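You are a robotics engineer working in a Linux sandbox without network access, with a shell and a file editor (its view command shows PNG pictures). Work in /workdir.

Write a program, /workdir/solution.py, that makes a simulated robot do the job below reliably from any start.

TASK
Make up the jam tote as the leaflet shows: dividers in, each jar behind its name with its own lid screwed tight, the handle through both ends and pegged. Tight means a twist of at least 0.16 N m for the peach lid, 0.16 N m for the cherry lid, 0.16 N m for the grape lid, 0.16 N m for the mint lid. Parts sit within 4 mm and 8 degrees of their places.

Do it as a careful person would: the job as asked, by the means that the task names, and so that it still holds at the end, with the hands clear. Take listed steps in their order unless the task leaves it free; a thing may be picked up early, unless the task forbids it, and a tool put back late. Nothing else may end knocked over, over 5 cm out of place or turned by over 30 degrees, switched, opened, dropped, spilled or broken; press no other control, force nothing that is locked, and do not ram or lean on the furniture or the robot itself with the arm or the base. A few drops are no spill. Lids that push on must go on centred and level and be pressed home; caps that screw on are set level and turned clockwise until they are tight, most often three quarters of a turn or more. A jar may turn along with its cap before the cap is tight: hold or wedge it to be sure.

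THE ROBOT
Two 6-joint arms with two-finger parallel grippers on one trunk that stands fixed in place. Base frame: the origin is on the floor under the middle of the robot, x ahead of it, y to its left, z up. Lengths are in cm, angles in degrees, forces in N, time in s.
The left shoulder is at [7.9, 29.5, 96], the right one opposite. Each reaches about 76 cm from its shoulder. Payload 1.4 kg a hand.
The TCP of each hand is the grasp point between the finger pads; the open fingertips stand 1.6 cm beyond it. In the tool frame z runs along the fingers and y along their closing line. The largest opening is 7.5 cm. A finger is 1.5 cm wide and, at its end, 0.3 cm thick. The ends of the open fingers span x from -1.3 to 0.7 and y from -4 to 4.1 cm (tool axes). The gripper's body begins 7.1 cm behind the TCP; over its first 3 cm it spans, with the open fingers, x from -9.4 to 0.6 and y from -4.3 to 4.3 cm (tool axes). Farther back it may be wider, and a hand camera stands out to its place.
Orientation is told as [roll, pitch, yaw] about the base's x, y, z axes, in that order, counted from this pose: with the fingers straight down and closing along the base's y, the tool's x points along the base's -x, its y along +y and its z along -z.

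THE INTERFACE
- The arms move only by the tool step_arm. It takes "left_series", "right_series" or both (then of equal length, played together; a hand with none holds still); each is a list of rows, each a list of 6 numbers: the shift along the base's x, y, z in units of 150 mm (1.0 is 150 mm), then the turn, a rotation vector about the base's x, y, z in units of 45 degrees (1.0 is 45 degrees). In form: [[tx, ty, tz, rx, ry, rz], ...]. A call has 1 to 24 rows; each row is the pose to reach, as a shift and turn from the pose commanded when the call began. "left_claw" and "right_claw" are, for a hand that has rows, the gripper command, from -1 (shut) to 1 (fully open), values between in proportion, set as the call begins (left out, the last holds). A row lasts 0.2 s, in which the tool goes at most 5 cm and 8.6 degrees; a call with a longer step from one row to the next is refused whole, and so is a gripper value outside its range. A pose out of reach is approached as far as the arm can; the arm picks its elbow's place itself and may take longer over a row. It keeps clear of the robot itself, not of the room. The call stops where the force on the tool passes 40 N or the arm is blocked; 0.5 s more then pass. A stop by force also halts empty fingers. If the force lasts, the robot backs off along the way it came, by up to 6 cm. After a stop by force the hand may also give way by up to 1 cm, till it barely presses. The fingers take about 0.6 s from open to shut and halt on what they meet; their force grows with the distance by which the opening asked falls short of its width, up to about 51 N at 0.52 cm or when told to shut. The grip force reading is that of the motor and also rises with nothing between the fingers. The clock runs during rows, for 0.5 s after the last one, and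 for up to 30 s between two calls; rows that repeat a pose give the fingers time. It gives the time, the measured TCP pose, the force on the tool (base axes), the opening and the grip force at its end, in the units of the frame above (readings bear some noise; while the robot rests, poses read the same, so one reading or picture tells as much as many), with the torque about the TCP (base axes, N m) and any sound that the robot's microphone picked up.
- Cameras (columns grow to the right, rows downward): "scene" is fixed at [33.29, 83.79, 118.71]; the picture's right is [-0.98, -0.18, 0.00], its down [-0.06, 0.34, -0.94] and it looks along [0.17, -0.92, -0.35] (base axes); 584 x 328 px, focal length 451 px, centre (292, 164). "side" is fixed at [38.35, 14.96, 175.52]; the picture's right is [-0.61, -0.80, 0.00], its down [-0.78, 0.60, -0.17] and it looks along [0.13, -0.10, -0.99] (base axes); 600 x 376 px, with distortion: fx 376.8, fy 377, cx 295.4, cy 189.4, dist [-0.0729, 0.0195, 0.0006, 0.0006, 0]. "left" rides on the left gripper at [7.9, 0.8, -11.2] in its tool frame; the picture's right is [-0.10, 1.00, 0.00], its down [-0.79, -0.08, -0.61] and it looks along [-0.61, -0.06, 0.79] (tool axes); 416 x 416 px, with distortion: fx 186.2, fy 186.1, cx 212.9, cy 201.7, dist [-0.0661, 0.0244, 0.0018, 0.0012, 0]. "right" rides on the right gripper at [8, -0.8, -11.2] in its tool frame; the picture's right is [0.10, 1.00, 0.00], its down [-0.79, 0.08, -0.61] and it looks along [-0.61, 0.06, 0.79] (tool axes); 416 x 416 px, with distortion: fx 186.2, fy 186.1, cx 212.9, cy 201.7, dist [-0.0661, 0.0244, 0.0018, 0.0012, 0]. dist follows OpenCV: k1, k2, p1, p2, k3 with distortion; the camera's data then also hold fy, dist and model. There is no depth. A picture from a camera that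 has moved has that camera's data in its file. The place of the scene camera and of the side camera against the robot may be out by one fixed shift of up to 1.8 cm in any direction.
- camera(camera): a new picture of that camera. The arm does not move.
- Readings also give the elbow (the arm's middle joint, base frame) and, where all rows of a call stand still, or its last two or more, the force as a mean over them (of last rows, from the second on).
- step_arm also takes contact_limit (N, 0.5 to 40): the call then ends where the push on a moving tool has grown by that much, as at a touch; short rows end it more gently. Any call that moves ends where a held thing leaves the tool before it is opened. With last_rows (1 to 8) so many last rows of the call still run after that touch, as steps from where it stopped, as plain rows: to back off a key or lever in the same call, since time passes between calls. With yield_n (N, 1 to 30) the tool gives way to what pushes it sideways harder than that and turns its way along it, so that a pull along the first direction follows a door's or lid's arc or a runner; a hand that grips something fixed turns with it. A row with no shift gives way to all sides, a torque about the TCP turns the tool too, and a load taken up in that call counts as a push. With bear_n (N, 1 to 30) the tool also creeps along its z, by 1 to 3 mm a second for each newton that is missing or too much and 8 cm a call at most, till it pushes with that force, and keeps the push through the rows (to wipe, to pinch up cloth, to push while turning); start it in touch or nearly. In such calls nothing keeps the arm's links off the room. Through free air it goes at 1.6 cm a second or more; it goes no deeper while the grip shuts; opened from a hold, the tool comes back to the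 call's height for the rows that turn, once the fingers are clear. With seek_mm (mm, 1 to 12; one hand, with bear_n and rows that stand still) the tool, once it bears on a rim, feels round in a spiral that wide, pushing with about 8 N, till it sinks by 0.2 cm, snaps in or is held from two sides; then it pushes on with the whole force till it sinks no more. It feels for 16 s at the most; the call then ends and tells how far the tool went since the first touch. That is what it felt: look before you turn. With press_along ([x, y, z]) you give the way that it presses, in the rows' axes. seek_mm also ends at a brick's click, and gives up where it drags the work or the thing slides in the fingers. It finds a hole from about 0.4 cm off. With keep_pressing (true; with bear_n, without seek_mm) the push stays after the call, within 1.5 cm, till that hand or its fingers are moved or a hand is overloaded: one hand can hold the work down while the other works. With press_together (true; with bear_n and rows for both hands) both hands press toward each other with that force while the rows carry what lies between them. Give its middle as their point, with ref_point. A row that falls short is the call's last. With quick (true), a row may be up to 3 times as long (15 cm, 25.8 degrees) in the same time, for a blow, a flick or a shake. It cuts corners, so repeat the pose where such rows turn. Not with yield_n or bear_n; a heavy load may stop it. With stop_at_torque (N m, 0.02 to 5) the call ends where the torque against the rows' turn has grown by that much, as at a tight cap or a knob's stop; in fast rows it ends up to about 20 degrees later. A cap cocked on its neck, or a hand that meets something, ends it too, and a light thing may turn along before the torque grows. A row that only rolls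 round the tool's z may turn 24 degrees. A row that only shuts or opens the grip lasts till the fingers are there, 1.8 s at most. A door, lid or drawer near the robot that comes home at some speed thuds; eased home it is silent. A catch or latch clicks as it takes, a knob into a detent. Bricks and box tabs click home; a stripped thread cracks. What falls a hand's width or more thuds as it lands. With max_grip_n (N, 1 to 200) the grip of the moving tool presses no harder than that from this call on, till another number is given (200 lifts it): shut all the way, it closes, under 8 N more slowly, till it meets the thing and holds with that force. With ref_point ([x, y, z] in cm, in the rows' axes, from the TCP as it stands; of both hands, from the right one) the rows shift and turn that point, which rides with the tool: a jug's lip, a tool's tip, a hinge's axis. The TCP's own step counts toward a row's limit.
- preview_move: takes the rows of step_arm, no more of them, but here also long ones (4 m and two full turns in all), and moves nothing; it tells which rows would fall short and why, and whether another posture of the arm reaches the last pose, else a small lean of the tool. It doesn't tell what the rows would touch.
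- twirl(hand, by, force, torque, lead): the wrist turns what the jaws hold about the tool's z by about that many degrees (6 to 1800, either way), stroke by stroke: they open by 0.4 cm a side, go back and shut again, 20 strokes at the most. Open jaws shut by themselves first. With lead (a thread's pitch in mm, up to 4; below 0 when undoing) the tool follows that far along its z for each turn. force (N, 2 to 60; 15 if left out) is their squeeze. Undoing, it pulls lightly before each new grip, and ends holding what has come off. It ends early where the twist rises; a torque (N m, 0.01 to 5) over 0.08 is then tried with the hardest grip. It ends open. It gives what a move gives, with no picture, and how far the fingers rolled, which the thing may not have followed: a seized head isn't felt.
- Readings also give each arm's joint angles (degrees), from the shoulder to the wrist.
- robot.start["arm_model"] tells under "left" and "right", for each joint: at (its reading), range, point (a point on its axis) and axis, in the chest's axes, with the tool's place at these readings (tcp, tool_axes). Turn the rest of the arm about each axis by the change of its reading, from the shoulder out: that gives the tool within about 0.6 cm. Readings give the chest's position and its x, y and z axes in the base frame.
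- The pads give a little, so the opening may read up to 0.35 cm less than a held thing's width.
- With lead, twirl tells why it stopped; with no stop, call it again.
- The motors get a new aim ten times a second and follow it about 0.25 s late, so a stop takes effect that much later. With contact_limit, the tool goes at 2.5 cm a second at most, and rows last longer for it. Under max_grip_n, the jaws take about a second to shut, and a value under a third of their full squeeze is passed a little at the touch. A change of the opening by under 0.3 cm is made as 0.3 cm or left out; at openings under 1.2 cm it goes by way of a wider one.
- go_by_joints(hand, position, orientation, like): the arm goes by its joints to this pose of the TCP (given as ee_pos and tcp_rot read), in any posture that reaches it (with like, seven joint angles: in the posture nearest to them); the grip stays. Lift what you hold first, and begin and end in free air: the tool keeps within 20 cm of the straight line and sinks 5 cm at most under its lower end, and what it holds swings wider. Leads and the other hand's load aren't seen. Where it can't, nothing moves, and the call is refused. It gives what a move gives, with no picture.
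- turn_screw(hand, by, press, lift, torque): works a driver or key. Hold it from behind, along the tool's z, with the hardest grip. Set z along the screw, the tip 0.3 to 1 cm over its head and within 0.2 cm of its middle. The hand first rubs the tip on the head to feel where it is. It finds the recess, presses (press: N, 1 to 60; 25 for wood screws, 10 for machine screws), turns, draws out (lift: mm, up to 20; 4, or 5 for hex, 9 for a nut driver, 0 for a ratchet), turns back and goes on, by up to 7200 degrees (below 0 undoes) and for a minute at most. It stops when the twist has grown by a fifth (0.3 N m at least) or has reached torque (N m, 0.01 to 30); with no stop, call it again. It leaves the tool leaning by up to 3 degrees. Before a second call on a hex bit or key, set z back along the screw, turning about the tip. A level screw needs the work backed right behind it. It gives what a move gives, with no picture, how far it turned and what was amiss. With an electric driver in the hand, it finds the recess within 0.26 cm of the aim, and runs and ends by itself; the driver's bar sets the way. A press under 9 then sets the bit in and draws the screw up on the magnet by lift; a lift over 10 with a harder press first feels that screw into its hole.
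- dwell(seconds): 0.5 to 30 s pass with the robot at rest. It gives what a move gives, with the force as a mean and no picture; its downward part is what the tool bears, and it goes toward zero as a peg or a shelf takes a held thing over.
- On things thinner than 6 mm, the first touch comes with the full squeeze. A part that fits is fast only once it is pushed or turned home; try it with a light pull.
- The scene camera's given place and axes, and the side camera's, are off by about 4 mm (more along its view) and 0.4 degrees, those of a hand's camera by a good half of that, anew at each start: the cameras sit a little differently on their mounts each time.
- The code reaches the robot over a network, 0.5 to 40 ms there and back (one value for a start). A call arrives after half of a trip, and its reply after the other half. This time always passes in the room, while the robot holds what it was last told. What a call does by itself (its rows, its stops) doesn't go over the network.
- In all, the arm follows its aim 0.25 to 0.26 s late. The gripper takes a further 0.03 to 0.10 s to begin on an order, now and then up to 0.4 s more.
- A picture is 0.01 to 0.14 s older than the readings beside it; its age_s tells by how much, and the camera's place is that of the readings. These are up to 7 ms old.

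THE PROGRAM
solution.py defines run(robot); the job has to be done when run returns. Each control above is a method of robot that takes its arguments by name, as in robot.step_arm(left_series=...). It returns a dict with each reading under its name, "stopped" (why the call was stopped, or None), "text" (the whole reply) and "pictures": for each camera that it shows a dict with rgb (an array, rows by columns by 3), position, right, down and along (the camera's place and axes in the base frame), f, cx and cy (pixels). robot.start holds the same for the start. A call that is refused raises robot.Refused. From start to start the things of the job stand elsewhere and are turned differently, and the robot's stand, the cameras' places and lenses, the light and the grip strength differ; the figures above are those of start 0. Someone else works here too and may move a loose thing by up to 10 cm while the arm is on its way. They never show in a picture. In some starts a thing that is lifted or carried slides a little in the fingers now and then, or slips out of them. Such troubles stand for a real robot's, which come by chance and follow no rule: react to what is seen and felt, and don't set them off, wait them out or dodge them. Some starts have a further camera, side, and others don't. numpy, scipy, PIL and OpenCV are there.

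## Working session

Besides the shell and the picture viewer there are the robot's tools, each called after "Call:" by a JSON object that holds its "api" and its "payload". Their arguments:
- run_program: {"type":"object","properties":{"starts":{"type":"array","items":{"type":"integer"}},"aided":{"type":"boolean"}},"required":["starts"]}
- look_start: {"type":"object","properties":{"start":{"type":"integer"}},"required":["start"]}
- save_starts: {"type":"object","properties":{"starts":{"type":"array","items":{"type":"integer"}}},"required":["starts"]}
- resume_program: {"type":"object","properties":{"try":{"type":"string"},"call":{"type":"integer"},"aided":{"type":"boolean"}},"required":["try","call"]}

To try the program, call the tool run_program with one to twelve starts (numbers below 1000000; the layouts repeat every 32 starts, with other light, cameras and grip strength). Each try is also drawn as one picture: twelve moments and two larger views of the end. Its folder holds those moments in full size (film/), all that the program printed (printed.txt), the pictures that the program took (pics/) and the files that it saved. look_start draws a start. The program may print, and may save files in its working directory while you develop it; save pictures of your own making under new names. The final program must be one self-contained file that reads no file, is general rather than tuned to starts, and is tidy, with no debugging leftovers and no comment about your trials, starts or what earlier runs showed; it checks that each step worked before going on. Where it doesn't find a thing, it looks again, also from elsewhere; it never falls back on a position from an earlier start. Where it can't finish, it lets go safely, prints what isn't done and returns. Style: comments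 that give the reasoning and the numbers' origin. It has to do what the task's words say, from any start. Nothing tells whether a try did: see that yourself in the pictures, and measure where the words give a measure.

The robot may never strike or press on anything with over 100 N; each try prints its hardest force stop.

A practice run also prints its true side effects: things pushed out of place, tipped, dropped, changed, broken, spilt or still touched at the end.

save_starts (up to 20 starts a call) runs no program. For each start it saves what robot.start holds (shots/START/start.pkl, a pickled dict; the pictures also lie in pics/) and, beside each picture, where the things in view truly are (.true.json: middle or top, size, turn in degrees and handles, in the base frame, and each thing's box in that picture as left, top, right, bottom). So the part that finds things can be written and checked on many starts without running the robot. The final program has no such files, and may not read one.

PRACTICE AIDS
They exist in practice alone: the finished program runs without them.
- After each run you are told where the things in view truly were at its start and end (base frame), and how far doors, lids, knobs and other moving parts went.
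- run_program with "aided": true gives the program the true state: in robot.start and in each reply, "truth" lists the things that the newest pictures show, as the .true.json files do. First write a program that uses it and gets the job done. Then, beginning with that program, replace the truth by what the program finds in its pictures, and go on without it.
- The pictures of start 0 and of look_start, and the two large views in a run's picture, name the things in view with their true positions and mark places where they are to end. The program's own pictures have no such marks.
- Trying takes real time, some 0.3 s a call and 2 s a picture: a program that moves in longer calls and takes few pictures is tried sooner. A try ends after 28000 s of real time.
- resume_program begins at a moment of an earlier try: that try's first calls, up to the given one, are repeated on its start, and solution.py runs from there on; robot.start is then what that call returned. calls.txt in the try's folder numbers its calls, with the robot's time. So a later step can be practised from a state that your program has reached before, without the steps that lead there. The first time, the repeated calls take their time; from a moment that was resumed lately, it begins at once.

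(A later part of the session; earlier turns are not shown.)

```bash
cd /workdir && cat src/85_handling.py
```

```text
# ---------------------------------------------------------------- gripping and setting in

GRIP_POINT = np.array([0.05, 0, 0.9])  # on the pads, near enough to the tips for low things
ROUND, TILTS = np.arange(-180, 180, 5.0), np.arange(15, 65, 5)
SHOULDER = np.arange(6) == 1
# For a small correction joints back off and come again. The three pitch joints do so together, as
# for a pull along the arm, which makes the errors of their aims cancel.
BACK_OFF = np.array([0.6, -1.1, 2.2, -1.1, 1.3, 1.5])
JOINT_SETS = np.array(list(itertools.product((False, True), repeat=4)))[:, [0, 1, 1, 1, 2, 3]]


def grips_at(point, yaws, tilts):
    """Tool poses in a thing's frame that pinch it at a point: one row per tilt, one column per yaw."""
    R = aimed(np.asarray(yaws, float)[None], np.asarray(tilts, float)[:, None])
    return poses(np.asarray(point) - R @ GRIP_POINT, R)


def rate(world, arm, T, gap, skip, rise=3.0, strict=True):
    """The merit of tool poses: room for the fingers, open by a gap and 1 cm less, and for the hand,
    there and `rise` higher, and for the joints. Poses that will not do get -inf."""
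    stack = T.reshape(-1, 4, 4)
    q, leeway = arm.solve(stack)
    above, leeway_above = arm.solve(pose((0, 0, rise)) @ stack)
    leeway = np.minimum(leeway, leeway_above)
    merit = (0.5 * np.log(np.clip(leeway, 1, 25) / 25) + 0.4 - 0.001 * np.abs(q[:, 4:]).sum(1)
             - 0.01 * np.maximum(np.abs(q[:, 4]) - 60, 0) + np.log(np.clip(q[:, 2], 20, 65) / 65))
    merit[leeway < (5 if strict else 1)] = -np.inf
    fingers = hand_balls(gap)[:-len(BODY_BALLS)]
    if gap > 3.6:  # then a post may stand between them
        fingers = np.vstack([fingers, hand_balls(gap - 1)[:-len(BODY_BALLS):2]])
    for balls, least, enough, weight in ((BODY_BALLS, 0.3, 2.2, 0.8), (fingers, 0.03, 0.8, 0.7)):
        k = np.flatnonzero(merit > -np.inf)
        if len(k):
            room = np.minimum(*(clearance(world, arm, p[k], balls, skip, [], enough) for p in (q, above)))
            gain = weight * np.log(np.maximum(room + 0.15, 0.01) / (enough + 0.15)) + 1
            merit[k] += np.where(room > (least if strict else -0.15), gain, -np.inf)
    return merit.reshape(T.shape[:-2])


def reachable(grips, T, opening):
    """Tool poses for grips on a thing at T, raised by up to 5 mm where the fingertips would meet the board."""
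    tools, tips = T @ grips, hand_balls(opening)
    lowest = tools[..., 2, 3] + (tools[..., 2, :3] @ tips[tips[:, 2] > 0.5, :3].T).min(-1)
    tools[..., 2, 3] += np.clip(0.2 - lowest, 0, 0.5)
    return tools


def choose_grip(world, thing, T, grips, opening, there):
    """The merit, arm and grip that do best both for a thing at T and where it is to go.
    `there` holds each arm's merit for the latter, one for each row of grips."""
    best = -np.inf, None, None
    for arm, later in there.items():
        rows = np.flatnonzero(later > -np.inf)
        if len(rows):
            tools = reachable(grips[rows], T, opening)
            here = rate(world, arm, tools, opening, [thing])
            merit = here + later[rows, None] + np.minimum(here, later[rows, None])
            if merit.max() > best[0]:
                best = merit.max(), arm, inv(T) @ tools.reshape(-1, 4, 4)[merit.argmax()]
    return best


def settle(world, arm, goal, point, cm, degrees, tries=4, skip=()):
    """Brings a point of the tool to where the goal pose has it, within tolerances along and about
    the world's axes. Joints stick, so those that help back off and come again."""
    weights, shift = 1 / np.r_[cm, np.multiply(degrees, DEG)], pose(point)
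    balls = own_balls(arm)
    for attempt in range(tries + 1):
        T = arm.T
        miss = weights * twist(T @ shift, goal @ shift)
        if norm(miss) < 1 + 0.15 * attempt or attempt == tries:
            return norm(miss) < 1.8
        J = arm.jacobian(arm.q)
        J = weights[:, None] * np.vstack([J[:3] + np.cross(J[3:].T, T[:3, :3] @ point).T, J[3:]])
        # The pitch joints stay put only if they last moved together.
        sets = JOINT_SETS[1:] if abs(arm.way[1:4] @ np.sign(BACK_OFF[1:4])) == 3 else JOINT_SETS[JOINT_SETS[:, 1]]
        parts = J * sets[:, None]
        steps = (np.linalg.pinv(parts) @ miss) * sets
        left = ((miss - steps @ J.T) ** 2).sum(1) + 0.6 * (parts @ arm.noise(arm.q) * parts).sum((1, 2))
        joints, step = sets[left.argmin()], steps[left.argmin()]
        aim = arm.q + step
        # Each comes from the side that has room, by choice from the side that it came from before.
        ways = np.unique((2.0 * JOINT_SETS - 1) * joints, axis=0)
        backs = np.vstack([k * (ways * BACK_OFF - 0.3 * SHOULDER * joints) for k in (1, 0.5)])
        room = clearance(world, arm, np.vstack([aim, aim + backs]), balls, skip, reach=1.0)
        merit = (5 * np.minimum(room[1:] - min(room[0], 0.4), 0) + 0.3 * (np.arange(len(backs)) < len(ways))
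                 - 0.02 * (np.sign(backs) * (arm.way + 2 * np.sign(step) * (np.abs(step) > 1))).sum(1))
        back = backs[merit.argmax()] * (merit.max() > -0.3)
        arm.follow([aim + back], joints=joints, hold=2)
        arm.follow(aim + np.outer((0.45, 0.12, 0), arm.q - aim), joints=joints, hold=2)


def approach(world, arm, T, gap=None):
    """Goes to the open place before a tool pose, with the other arm out of the way."""
    if gap is not None and not np.isclose(arm.gap, gap, atol=0.3):
        withdraw(world, arm)
        arm.grip(gap)
    before = standoff(world, arm, T, own_balls(arm))
    if clearance(world, arm, arm.solve(np.array([before, T]))[0], own_balls(arm), world.things).min() < \
            clearance(world, arm, arm.solve(np.array([before, T]))[0], own_balls(arm), world.things, []).min():
        park(world, arm.other)
    try:
        travel(world, arm, before)
    except NoWay:
        park(world, arm.other)
        travel(world, arm, before)


def seen(thing, least=0.4):
    return thing.support[0] > least and thing.support[1] >= 12


def confirm(world, arm, thing):
    """Looks whether a loose thing is still where it was. If it does not show, it is searched for, and
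    the answer is False, since the hands may have gone elsewhere. A thing that has moved is a trouble."""
    before = thing.T
    thing.disturb(1.0)
    showed = world.look(arm, focus=[thing]) and seen(thing)
    if not showed:
        search_for(world, [thing])
    moved = twist(before, thing.T)
    if norm(moved[:3]) > 1.0 or norm(moved[3:]) > 10 * DEG:
        raise Trouble(f"the {thing.name} was moved")
    return showed


def descend(arm, T):
    """Goes straight to a pose close to things. False if the hand was pushed off its way."""
    arm.follow(arm.line(T, 0.8), hold=2)
    return norm(twist(arm.T, T)[:3]) < 0.8


def pick(world, arm, thing, grip, opening, width, force):
    """Takes a thing with a grip given in its frame, and lifts it clear."""
    approach(world, arm, thing.T @ grip, opening)
    if not confirm(world, arm, thing):
        approach(world, arm, thing.T @ grip, opening)
        world.look(arm, focus=[thing])
    if not descend(arm, shifted(thing.T @ grip, (0, 0, 0.15))):
        raise Trouble(f"the fingers met something by the {thing.name}")
    world.look(arm, focus=[thing])
    cm = 0.15 if thing.shape is PEG or thing.shape is BAR else 0.22
    if not (seen(thing, 0.3) and settle(world, arm, thing.T @ grip, GRIP_POINT, (cm, cm, 0.15), [2.5] * 3, 6)):
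        raise Trouble(f"the fingers do not get round the {thing.name}")
    arm.grip(0, force, rows=7)
    if abs(arm.gap - (width - 0.08)) > min(0.42, 0.5 * width):
        arm.grip(opening)
        raise Trouble(f"the fingers missed the {thing.name}")
    take_over(arm, thing, inv(grip), force)
    withdraw(world, arm)


def take(world, thing, grips, width, force, goal_merit):
    """Gets a thing into a hand, unless it is in one already, and gives that arm. goal_merit(arm) rates
    each row of grips for where the thing is to go. If no grip suits both places, it is moved first."""
    if thing.parent in world.arms:
        return thing.parent
    opening = min(width + 1.8, WIDEST) if thing.shape is not BAR else BAR_OPENING
    there = {arm: goal_merit(arm) for arm in world.arms}
    _, arm, grip = choose_grip(world, thing, thing.T, grips, opening, there)
    if arm is None:
        _, arm, grip = choose_grip(world, thing, thing.T, grips, opening, {a: np.zeros(len(grips)) for a in world.arms})
        if arm is None:
            raise Trouble(f"the {thing.name} is out of reach")
        pick(world, arm, thing, grip, opening, width, force)
        put_down(world, arm, lambda T: choose_grip(world, thing, T, grips, opening, there)[0])
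        raise Trouble(f"the {thing.name} had to be moved first")
    pick(world, arm, thing, grip, opening, width, force)
    return arm


def take_over(arm, thing, planned, force):
    """The pads centre the thing between them; along them it stays where it was."""
    local = inv(arm.T) @ thing.T
    point = apply(inv(planned), GRIP_POINT)
    local[1, 3] -= apply(local, point)[1]
    arm.held, arm.pinch, thing.rest, thing.handled = thing, (arm.gap, force), thing.T, True
    arm.lags.fade("payload", 0)
    arm.lags["payload"][:] = thing.weight
    thing.put(arm.T @ local, arm, [0.15] * 3, [2.5] * 3)


def let_go(arm, gap, parent):
    thing, T = arm.held, arm.held.T
    arm.grip(gap)
    arm.held = None
    thing.put(T, parent, [0.15] * 3, [2] * 3)


def put_down(world, arm, wish=lambda T: 0):
    """Sets the held thing on a free spot of the board, the way up it was. wish(T) rates the spots."""
    thing, gap = arm.held, min(arm.gap + 1.2, WIDEST)
    attitude = max(world.attitudes(thing), key=lambda A: A[2, :3] @ thing.rest[2, :3])
    up = align(thing.rest[:3, :3] @ attitude[2, :3], EZ) @ thing.rest[:3, :3]
    n = 1500
    spots = poses(np.c_[RNG.uniform(-14, 10, n), RNG.uniform(-23, 23, n), np.full(n, attitude[2, 3])],
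                  turns(2, RNG.uniform(0, 360, n)) @ up)
    tools = spots @ inv(thing.local)
    merit = rate(world, arm, tools, gap, [])
    best, best_merit, tried = None, -np.inf, 0
    for i in np.argsort(-merit)[:np.isfinite(merit).sum()]:
        points = apply(spots[i], thing.solid.points[::7]) * (1, 1, 0) + 0.7 * EZ
        if (tried < 40 and (np.abs(points[:, :2]) < (15.5, 25)).all()
                and all(shape.distance(apply(inv(T), points), np.full(len(points), 2)).min() > room for shape, T, room in
                        [(BOARD, np.eye(4), 0.65)] + [(t.solid, t.T, 1.5) for t in world.known if t is not thing])):
            tried, value = tried + 1, merit[i] + wish(spots[i])
            if value > best_merit:
                best, best_merit = spots[i], value
    if best is None:
        raise Trouble(f"no free spot for the {thing.name}")
    approach(world, arm, best @ inv(thing.local))
    world.look(arm, focus=[thing])
    descend(arm, shifted(best, 0.4 * EZ) @ inv(thing.local))
    press_home(arm, best)
    let_go(arm, gap, None)
    thing.put(thing.T, None, [0.3] * 3, [3] * 3)
    withdraw(world, arm)


def watch(world, arm, places, points):
    """Puts the other arm's camera where it sees the points while this arm's tool is at the first
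    of some poses, and where it is clear of all of them."""
    scene = world.shapes([arm.held]) + ([(arm.held.shape, places[0] @ arm.held.local)] if arm.held else [])
    view = viewpoint(world, arm.other, points, arm.solve(np.array(places))[0], scene=scene)
    if norm(twist(arm.other.T, view)) > 0.1:
        travel(world, arm.other, view)


def check_hold(world, arm, host, both=True):
    """Looks at the held thing and at where it goes, with both cameras or the arm's own."""
    thing, tote, before = arm.held, world.tote, world.tote.T
    thing.disturb(0.7)
    if not world.look(*[arm, arm.other][:1 + both], focus=[*dict.fromkeys([tote, host]), thing]):
        raise Trouble("the pictures do not fit")
    if tote.astray or tote.support[0] < 0.4 and tote.support[1] > 40 or norm(twist(before, tote.T)[:3]) > 1.5:
        raise Trouble("the tote was moved")
    if both and not seen(thing, 0.3):
        raise Trouble(f"the {thing.name} does not show in the hand")


def dip_shift(arm, point, drop):
    """How a point of the tool moves when the shoulder alone lowers it by `drop`, and by what angle."""
    J = arm.jacobian(arm.q)[:, 1]
    way = J[:3] + np.cross(J[3:], arm.T[:3, :3] @ point)
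    return way * drop / -way[2], drop / -way[2]


def feel(arm, T, radius):
    """Lifts the held thing off a rim and skims it over the seat, in a spiral about tool pose T, so
    that it drops in where it fits. The two turns lie closer together than a seat's play of 2 mm."""
    u = np.r_[0, 0, np.sqrt(np.arange(17) / 16)]
    shifts = radius * np.r_[u, 0.5, 0][:, None] * turns(2, 720 * np.r_[u, 1, 1])[..., 0]
    shifts[:3, 2] = 0.6, 0.6, 0.3
    push = np.outer(np.r_[0, 0, np.linspace(0, 1.2, len(shifts) - 2)], (0, 0, -1, 0, 0, 0))
    arm.follow(arm.solve(poses(T[:3, 3] + shifts, T[:3, :3]))[0], push=push, free=False)


def set_in(world, arm, goal, host, depth, cm, degrees, hover=0.4):
    """Lowers the held thing into a seat `depth` deep, at pose `goal` in the frame of `host`.
    The last millimetres before the rim are made by the shoulder alone, since joints that start
    again stray sideways."""
    thing = arm.held
    tool = lambda up: shifted(host.T @ goal, (0, 0, up)) @ inv(thing.local)
    entered = lambda: apply(inv(host.T @ goal), thing.T[:3, 3])[2] < depth - 0.33
    for attempt in range(4):
        descend(arm, tool(depth + hover + 0.2))
        for _ in range(2):
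            check_hold(world, arm, host)
            point, before = thing.local[:3, 3], arm.q
            aim = shifted(tool(depth), -dip_shift(arm, point, hover)[0] * (1, 1, 0) + hover * EZ)
            settle(world, arm, aim, point, cm, degrees, 3 + attempt)
            if np.abs(arm.q - before).max() < 3:
                break
        drop = min(twist(tool(depth), arm.T)[2] + 0.65, 1.6)
        arm.follow([arm.q + SHOULDER * dip_shift(arm, point, drop)[1]], joints=SHOULDER, free=False, hold=2)
        dev('dipped', twist(host.T @ goal, thing.T) * _TW, depth)
        for radius in (0.2, 0.3):
            if not entered():
                feel(arm, tool(depth - 0.35), radius)
                dev('felt', twist(host.T @ goal, thing.T) * _TW, depth)
        host.disturb(0.4)
        if entered():
            return
    raise Trouble(f"the {thing.name} does not go in")


def press_home(arm, T, force=3.0):
    """Lowers the held thing the rest of the way to pose T. True if it gets there."""
    thing = arm.held
    for extra in (0, 0.2, 0.5):
        aim = shifted(T, -extra * EZ) @ inv(thing.local)
        arm.follow(arm.line(aim, 0.6), push=np.r_[0, 0, -force * (extra > 0), 0, 0, 0], free=False, hold=2)
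        if twist(T, thing.T)[2] < 0.12:
            break
    return twist(T, thing.T)[2] < 0.3


def best_turn(world, arm, goal, yaws, gap, rise):
    """The turn about its own z in which the held thing is best set down at a goal."""
    options = poses(np.zeros(3), turns(2, np.asarray(yaws, float)))
    merit = rate(world, arm, goal @ options @ inv(arm.held.local), gap, [], rise, False)
    if merit.max() == -np.inf:
        name = arm.held.name
        put_down(world, arm)
        raise Trouble(f"the {name} has to be taken another way")
    return options[merit.argmax()]


def place(world, thing, grips, width, force, host, goal, yaws, depth, cm, degrees, home=None):
    """Takes a thing, sets it into its seat in a host at any of some turns, lets go and looks at it.
    `home` is a point in the tote's frame to steer to once it has entered. Gives the arm."""
    release, rise = width + 0.8, min(depth + 0.6, 3)
    arm = take(world, thing, grips, width, force,
               lambda arm: rate(world, arm, host.T @ goal @ grips, release, [thing], rise).max(1))
    goal = goal @ best_turn(world, arm, host.T @ goal, yaws, release, rise)
    over = shifted(host.T @ goal, (0, 0, depth + 0.6))
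    tool = over @ inv(thing.local)
    approach(world, arm, tool)
    check_hold(world, arm, host, both=False)
    watch(world, arm, [tool, arm.T, shifted(tool, -depth * EZ)],
          np.vstack([outline(thing.shape, over), outline(host.shape, host.T, over[:3, 3], 4.5)]))
    for attempt in range(2):
        set_in(world, arm, goal, host, depth, cm, degrees)
        end = host.T @ goal
        if home is not None:
            end[:2, 3] = apply(world.tote.T, home)[:2]
        if press_home(arm, end):
            break
    else:
        raise Trouble(f"the {thing.name} does not go home")
    let_go(arm, release, host)
    for moved in {host, world.tote}:
        moved.disturb(0.7)
    return arm
```

```bash
cd /workdir && cat src/70_world.py src/80_looking.py
```

```text
# ---------------------------------------------------------------- what lies where

BOARD_HEIGHT = 74.8  # of its top above the floor; the match with the pictures settles the rest
GRID = 0.3  # cm per cell of the maps in which things are searched for


class Thing:
    """A loose part. It rides on its parent: the tote, a jar, the bar, a hand, or nothing."""

    def __init__(self, name, shape, colour, yaws, weight, solid=None):
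        self.name, self.shape, self.colour, self.yaws, self.solid = name, shape, colour, yaws, solid or shape
        self.weight = weight  # N, as the arms' sag shows it
        self.parent = self.local = self.rest = None  # rest: how it lay before it was taken
        self.support = 0.0, 0
        self.last = None  # where it was when it got lost
        self.astray = False  # it did not show where it should
        self.handled = False  # only then may it be in the tote
        self.turned, self.tight = 0.0, False  # of a lid: the degrees made since it was set on

    @property
    def T(self):
        return self.parent.T @ self.local if self.parent else self.local

    def put(self, T, parent=None, cm=(0.3, 0.3, 0.02), degrees=(0.2, 0.2, 3)):
        """Sets its pose, and how unsure that is along and about its own axes."""
        self.parent, self.local = parent, inv(parent.T) @ T if parent else T
        self.play = np.r_[cm, np.multiply(degrees, DEG)]
        self.play[5] *= 1 if len(self.yaws) > 1 else 0.01  # a round thing's turn does not show
        self.cov, self.astray = np.diag(self.play ** 2), False

    def lose(self):
        self.last, self.parent, self.local = self.T, None, None

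    def disturb(self, share=1.0):
        self.cov = self.cov + np.diag((share * self.play) ** 2)

    def rides_on(self, what):
        return self.parent is what or isinstance(self.parent, Thing) and self.parent.rides_on(what)

    def seen_from(self, host):
        """Its pose in the frame of something that it rides on, or is."""
        return np.eye(4) if self is host else self.parent.seen_from(host) @ self.local

    def doubt(self, wide):
        return Free(self.T[:3, 3], both(self.T) @ np.linalg.cholesky(self.cov + np.diag((wide * self.play) ** 2)))


def colour_map(views, colours, z, xs, ys, scene=()):
    """A map of how much the plane at height z looks like any of some colours, averaged over the views.
    Cells that no view shows, being out of frame or behind the scene, read as undecided, and so do
    those whose colour is that of the known thing beyond them."""
    points = np.stack(np.broadcast_arrays(xs[None], ys[:, None], z), -1).reshape(-1, 3)
    total, weight = np.full(len(points), 0.03), np.full(len(points), 0.15)
    for picture, camera, hands in views:
        local = apply(inv(camera), points)
        pixels = picture.project(local)
        seen = picture.inside(pixels)
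        tint = chroma(picture.colours(pixels.reshape(len(ys), -1, 2))).reshape(-1, 2)[seen]
        far, material = cast(list(scene) + hands, camera, unit(local[seen]))[:2]
        like = np.max([likeness(tint, CHROMA[MATERIAL[colour]]) for colour in colours], 0)
        counts = (far > np.linalg.norm(local[seen], axis=1) - 0.2) * (1 - like * (material != UNKNOWN) * likeness(tint, CHROMA[material]))
        total[seen] += counts * like * counts
        weight[seen] += counts
    return (total / weight).reshape(len(ys), -1).astype(np.float32)


def best_places(image, xs, ys, shape, attitude, yaws, count):
    """The (merit, pose) at which a shape's outline, seen from above, is best filled in a colour map."""
    step, found = xs[1] - xs[0], []
    n = int((shape.radius * 2 + 1.5) / step)
    for yaw in yaws:
        T = flat(0, 0, yaw) @ attitude
        corners = apply(T, np.vstack(shape.corners))[:, :2]
        outline = cv2.convexHull(np.rint(8 * (corners / step + n)).astype(np.int32))
        inner = cv2.fillConvexPoly(np.zeros((2 * n + 1,) * 2, np.float32), outline, 1, shift=3)
        ring = cv2.dilate(inner, np.ones((9, 9))) - cv2.dilate(inner, np.ones((3, 3)))
        merit = cv2.filter2D(image, -1, inner / inner.sum() - 0.9 * ring / ring.sum(), borderType=cv2.BORDER_REPLICATE)
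        peaks = np.argwhere(merit == cv2.dilate(merit, np.ones((7, 7))))
        for i, j in peaks[np.argsort(-merit[tuple(peaks.T)])[:count]]:
            found.append((float(merit[i, j]), shifted(T, (xs[j], ys[i], 0))))
    best = []
    for merit, T in sorted(found, key=lambda f: -f[0]):
        if all(norm(apply(T, shape.middle) - apply(U, shape.middle)) > 1.5 for _, U in best):
            best.append((merit, T))
    return best[:count]


def find_board(pictures):
    """The board's pose in the base frame, to a centimetre or two, from its blue."""
    views = [(p, p.told, []) for p in pictures]
    xs, ys = np.arange(25, 100, 0.8), np.arange(-60, 60, 0.8)
    image = colour_map(views, ["board"], BOARD_HEIGHT, xs, ys)
    return best_places(image, xs, ys, BOARD, pose((0, 0, BOARD_HEIGHT)), np.arange(-30, 31, 2), 1)[0][1]


def hand_shapes(gap):
    return [(FINGERS[k], pose((0, k * gap / 2, 0))) for k in (-1, 1)] + [(PALM, np.eye(4))]


class World:
    def __init__(self, robot):
        self.robot = robot
        self.arms = self.left, self.right = Arm(robot, "left"), Arm(robot, "right")
        self.left.other, self.right.other = self.right, self.left
        self.tote = Thing("tote", TOTE, "wood", np.arange(-60, 61, 6), 2.0)
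        self.bar = Thing("handle", BAR, "walnut", np.arange(-90, 90, 3), 0.35)
        self.dividers = [Thing("divider", DIVIDER, "walnut", np.arange(-90, 90, 15), 0.07) for _ in SLOT_Y]
        self.pegs = [Thing("peg", PEG, "peg", [0], 0.02) for _ in range(2)]
        self.jars = {f: Thing(f + " jar", JARS[f], f + " jam", [0], 1.05, GLASS) for f in FLAVOURS}
        self.lids = {f: Thing(f + " lid", LIDS[f], f, [0], 0.13) for f in FLAVOURS}
        self.things = [self.tote, self.bar, *self.jars.values(), *self.lids.values(), *self.dividers, *self.pegs]
        self.views = []  # recent pictures, with their cameras' true poses and the hands in them

    @property
    def known(self):
        return [t for t in self.things if t.local is not None]

    def with_riders(self, thing):
        return [t for t in self.things if t is thing or t.rides_on(thing)]

    def shapes(self, skip=()):
        return [(BOARD, np.eye(4))] + [(t.shape, t.T) for t in self.known if t not in skip]

    def hands(self):
        return [(shape, arm.T @ T) for arm in self.arms for shape, T in hand_shapes(arm.gap)]

    def compare(self, arms, pictures, known, focus, wide):
        """Matches pictures with the model, the loose things in `focus` being `wide` times less sure."""
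        doubts = {arm: arm.doubt() for arm in self.arms}
        doubts.update({t: t.doubt(wide * (t in focus and not isinstance(t.parent, Thing))) for t in known})
        chain = lambda owner: (chain(getattr(owner, "parent", None)) + [doubts[owner]]) if owner else []
        capped = [lid.parent for lid in self.lids.values()]  # a lid shows far better than its jar
        things = [Placed(t.shape, t.T, chain(t), t, t not in capped) for t in known]
        hands = [Placed(shape, a.T @ T, chain(a), measure=False) for a in self.arms for shape, T in hand_shapes(a.gap)]
        match = Match([(Placed(picture, arm.T @ arm.mount, chain(arm)), [Placed(BOARD, np.eye(4)), *things, *hands])
                       for arm, picture in zip(arms, pictures)])
        for arm in arms:
            match.search([doubts[arm]], 2.5 if wide > 3 else 1.0)
        for thing in focus:
            match.search([doubts[thing]])
        return match.refine(), doubts, sorted(things, key=lambda placed: len(placed.chain))

    def best_match(self, arms, pictures, known, focus):
        """Compares ever more widely till all fits. None if the pictures do not fit at all."""
        best, best_merit, focus = None, -np.inf, [t for t in focus if t in known]
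        for wide in (0, 2, 5):
            trial = self.compare(arms, pictures, known, focus, wide)
            fits = [trial[0].support(view=k) for k in range(len(arms))]
            shares = [share for share, count in fits + [trial[0].support(t) for t in focus] if count >= 12]
            if all(share > 0.4 and count > 40 for share, count in fits):
                if sum(shares) > best_merit + 0.1:  # a wider search has to fit clearly better
                    best, best_merit = trial, sum(shares)
                if min(shares) > 0.47:
                    break
        return best

    def look(self, *arms, focus=()):
        """Takes a picture with each arm's camera and brings hands and things into line with it.
        Things in `focus` are searched for nearby. False if nothing fits."""
        pictures, tote = [arm.picture() for arm in arms], self.tote
        for thing in self.known:
            thing.disturb(0.15)
        best = self.best_match(arms, pictures, self.known, focus)
        share, count = best[0].support(tote) if best else (0, np.inf)
        if tote.local is not None and share < 0.3 and count > 60:  # a tote that has moved would spoil the fit
            moved = self.with_riders(tote)
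            best = self.best_match(arms, pictures, [t for t in self.known if t not in moved], focus)
            for thing in moved if best else ():
                thing.support, tote.astray = (0.0, 0), True
        if best is None:
            return False
        self.match, doubts, things = best
        for arm in self.arms:
            arm.learn(doubts[arm])
        for placed in things:
            thing, T = placed.name, placed.T
            thing.local = inv(thing.parent.T) @ T if thing.parent else T
            thing.cov = both(T).T @ doubts[thing].cov @ both(T)
            thing.support = self.match.support(thing)
            if thing.support[1] >= 25:
                thing.astray = thing.support[0] < 0.2
        self.views = self.views[-5:] + [(picture, arm.T @ arm.mount, self.hands()) for arm, picture in zip(arms, pictures)]
        return True

    def align_camera(self, arm, pictures):
        """Corrects a camera's place on its hand from where the open fingers show."""
        free = Free(arm.mount[:3, 3], np.diag([0.2] * 3 + [0.2 * DEG] * 3))
        hand = [Placed(shape, T, measure=shape is not PALM) for shape, T in hand_shapes(arm.gap)]
        match = Match([(Placed(picture, arm.mount, [free]), hand) for picture in pictures])
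        match.search()
        if match.refine().support()[0] > 0.3:
            arm.mount = free.motion() @ arm.mount

    # -- finding things

    def attitudes(self, thing):
        """The ways in which a thing may rest on the board."""
        if thing in self.pegs:  # a lying peg rests on its head
            return [np.eye(4), pose((-2, 0, HEAD_R), turn(EY, 90))]
        return [pose((0, 0, BAR_HALF[2]))] if thing is self.bar else [np.eye(4)]

    def seats(self, thing):
        """The places that are made for a thing, on the board and in the tote, as (host, position)."""
        tote, flavour = self.tote, thing.name.split()[0]
        if thing in self.pegs:
            seats = [(None, (-10.5, y, 0.2)) for y in (-3.8, -8.2)] + [(self.bar, (0, y, PEG_Z)) for y in pm(PEG_Y)]
        elif thing in self.dividers:
            seats = [(None, (-10.5, y, 0)) for y in (7.5, 2.5)] + [(tote, (0, y, FLOOR_Z)) for y in SLOT_Y]
        elif thing is self.bar:
            seats = [(None, (11.5, -4, 1.8)), (tote, (0, 0, HOLE_Z - 0.1))]
        elif thing in self.jars.values():
            seats = [(tote, (0, CELL_Y[flavour], FLOOR_Z))]
        else:
            seats = [] if thing is tote else [(self.jars[flavour], (0, 0, z)) for z in (LID_REST, LID_SEAT)]
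        return [(host, p) for host, p in seats if host is None or thing.handled and host.local is not None]

    def fit(self, thing, T, views, cm, degrees):
        """Matches a thing near a pose. Gives the share of its edges found, their number, and the pose."""
        upright = T[2, 2] > 0.7
        lean = 5 if thing in self.pegs and upright else 0.3
        yaw = 0.01 if upright and len(thing.yaws) == 1 else degrees
        free = Free(apply(T, thing.shape.middle), np.diag([cm, cm, 0.03, lean * DEG, lean * DEG, yaw * DEG]))
        group = self.with_riders(thing)
        placed = [Placed(t.shape, T @ t.seen_from(thing), [free], t, t is thing or t.shape in LIDS.values()) for t in group]
        rest = self.shapes(group)
        match = Match([(Placed(picture, camera), placed + [Placed(*s, measure=False) for s in rest + hands])
                       for picture, camera, hands in views])
        match.search()
        return (*match.refine().support(), free.motion() @ T)

    def find(self, thing, views):
        """Searches the views for a thing and takes the best place if its edges are there."""
        xs, ys = np.arange(-24, 22, GRID), np.arange(-36, 36, GRID)
        others = self.with_riders(thing)
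        guesses = [(host.T @ pose(p) if host else pose(p), 0.3, 3, host) for host, p in self.seats(thing)]
        for attitude in self.attitudes(thing):
            z = min(apply(attitude, thing.shape.middle + EZ * (thing in self.pegs))[2], 2.6)
            image = colour_map(views, {t.colour for t in others}, z, xs, ys, self.shapes(others))
            yaws = thing.yaws if attitude[2, 2] > 0.7 else np.arange(0, 360, 30)
            guesses += [(T, 0.6, (yaws[-1] - yaws[0]) / len(yaws), None)
                        for merit, T in best_places(image, xs, ys, thing.shape, attitude, yaws, 4) if merit > 0.12]
        best, best_merit = None, 0.43  # true places score 0.55 to 0.85, false ones up to 0.35
        inside = np.array([c.mean(0) for c in thing.solid.corners])
        for T, cm, degrees, host in guesses:
            if (np.abs(T[:2, 3]) > BOARD.high[0, :2]).any():
                T = shifted(T, BOARD.low[0, 2] * EZ)  # on the table beside the board
            share, count, T = self.fit(thing, T, views, cm, degrees)
            points = apply(T, inside)
            taken = any((t.solid.distance(apply(inv(t.T), points), np.ones(len(points))) < 0.1).any()
                        for t in self.known if t not in others and t is not host)
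            merit = share * count / (count + 8)
            if merit > best_merit and not taken:
                best, best_merit = (T, host), merit
            if best_merit > 0.65:
                break
        if best is not None:
            thing.put(*best)
        return best is not None


# ---------------------------------------------------------------- where to look from


def park(world, arm):
    T = arm.base @ pose((31, arm.sign * 32, 101), aimed(-arm.sign * 10, 15))
    if norm(twist(arm.T, T)[:3]) > 3:
        travel(world, arm, T)


def viewpoint(world, arm, points, postures=None, distance=18, scene=None):
    """A tool pose from which the arm's camera sees most of some points from close by. With the
    `postures` of the other arm, it keeps clear of them and looks across that arm's line of sight."""
    n, target = 8000, points.mean(0)
    R = aimed(RNG.uniform(-140, 140, n), RNG.uniform(-15, 50, n), RNG.uniform(-25, 25, n))
    # The fingers fill the picture's lower half, so the target goes into the upper one.
    rays = unit(np.c_[RNG.uniform(-0.55, 0.55, n), RNG.uniform(-0.7, -0.25, n), np.ones(n)])
    ranges = distance * RNG.uniform(0.85, 1.9, n)
    T = poses(target - np.einsum("nij,nj->ni", R, apply(arm.mount, rays * ranges[:, None])), R)
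    T, ranges = np.concatenate([arm.T[None], T]), np.r_[0, ranges]
    eyes = (T @ arm.mount)[:, :3, 3]
    ranges[0] = norm(eyes[0] - target)
    q, leeway = arm.solve(T)
    merit = (-ranges / distance - 0.002 * np.abs(q - arm.q).max(1) + 0.01 * np.minimum(leeway, 15)
             - 0.01 * np.maximum(np.abs(q[:, 4]) - 60, 0))
    merit[0] += 0.2  # staying saves a move
    scene = list(scene or world.shapes())
    if postures is not None:
        tool = arm.other.pose(postures[0])
        across = np.cross(unit(target - eyes), unit(target - (tool @ arm.other.mount)[:3, 3]))
        merit += 1.5 * np.minimum(np.linalg.norm(across, axis=1), 0.85)
    else:
        tool = arm.other.T
    scene += [(shape, tool @ T) for shape, T in hand_shapes(arm.other.gap)]
    order = np.flatnonzero(leeway > 5)
    # A first sieve with a few balls leaves out what is plainly too near the other arm.
    centres, sizes = arm_balls(arm.other, arm.other.q if postures is None else postures, BODY_BALLS)
    for ball in BODY_BALLS[[0, 3, 12, 15, -1]]:
        gaps = cdist(T[order] @ np.r_[ball[:3], 1] @ np.eye(4, 3), centres.reshape(-1, 3)) - np.tile(sizes, len(centres))
        order = order[gaps.min(1) > ball[3] + 3]
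    order = order[np.argsort(-merit[order])]
    best, best_merit, tried = None, -np.inf, 0
    for part in np.array_split(order, len(order) // 40 + 1):
        for i in part[clearance(world, arm, q[part], own_balls(arm, coarse=True), others=postures) > ROOM + 0.5]:
            camera = T[i] @ arm.mount
            local = apply(inv(camera), points)
            own = [(shape, T[i] @ U) for shape, U in hand_shapes(arm.gap)]
            seen = (arm.lens.inside(arm.lens.project(local), 15)
                    & (cast(scene + own, camera, unit(local))[0] > np.linalg.norm(local, axis=1) - 0.3))
            value = merit[i] + 1.5 * np.log(seen.mean() + 0.02)
            if value > best_merit:
                best, best_merit = T[i], value
            tried += 1
        if tried > 50:
            break
    if best is None:
        raise Trouble(f"no place for the {arm.side} camera")
    return best


def outline(shape, T, around=None, radius=np.inf):
    """Some dozens of points on a shape's edges, in the world, near a point if one is given."""
    points = apply(T, shape.points)
    if around is not None:
        points = points[np.linalg.norm(points - around, axis=1) < radius]
    return points[::len(points) // 40 + 1]


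def inspect(world, arm, points, focus=(), distance=18):
    """Takes an arm's camera to some points and looks at them."""
    T = viewpoint(world, arm, points, distance=distance)
    if norm(twist(arm.T, T)) > 0.1:
        travel(world, arm, T)
    return world.look(arm, focus=focus)


def search_for(world, things, views=()):
    """Finds things in the given views, or else in new ones: where they were, then all over the board."""
    missing = [t for t in things if not (views and world.find(t, views))]
    was = [(t.last if t.local is None else t.T)[:2, 3] for t in missing if t.local is not None or t.last is not None]
    fresh = []
    for x, y in was + [(-8, -6), (-6, 14), (-6, -18), (8, -12), (8, 14), (0, 0), (-14, 24), (-14, -24)]:
        if not missing:
            break
        arm = min(world.arms, key=lambda a: (a.held is not None, -a.sign * y))
        if abs(arm.other.T[1, 3] - y) < 25 and not arm.other.held:
            park(world, arm.other)
        patch = np.array([(x + dx, y + dy, 1.5) for dx in (-6, 0, 6) for dy in (-7, 0, 7)])
        if inspect(world, arm, patch, distance=22):
            fresh.append(world.views[-1])
            missing = [t for t in missing if not world.find(t, fresh[-3:])]
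    if missing:
        raise Trouble("cannot find the " + ", the ".join(t.name for t in missing))


def survey(world):
    """Looks over the table from high up with both hands, and finds the board and all the parts."""
    robot, pictures = world.robot, {arm: [] for arm in world.arms}
    for arm in world.arms:
        swing(arm, [arm.solve(pose((40, arm.sign * 14, 101), aimed(-arm.sign * 8, 12)))[0]])
        pictures[arm].append(arm.picture())
    fixed = [Picture(data) for name, data in robot.start["pictures"].items() if name not in ("left", "right")]
    base = inv(find_board(fixed + [taken[0] for taken in pictures.values()]))
    for arm in world.arms:
        arm.base = base
        world.align_camera(arm, pictures[arm] + [arm.lens])
    for x, y, z, course, tilt in ((None,) * 5, (-11, 19, 21, 25, 22), (-15, 10, 27, 0, 5)):
        for arm in world.arms:
            if x is not None:
                swing(arm, [arm.solve(pose((x, arm.sign * y, z), aimed(-arm.sign * course, tilt)))[0]])
            world.look(arm)
        if len(world.views) >= 4:
            break
    if not world.views:
        raise Trouble("cannot find the board")
    search_for(world, world.things, list(world.views))
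```

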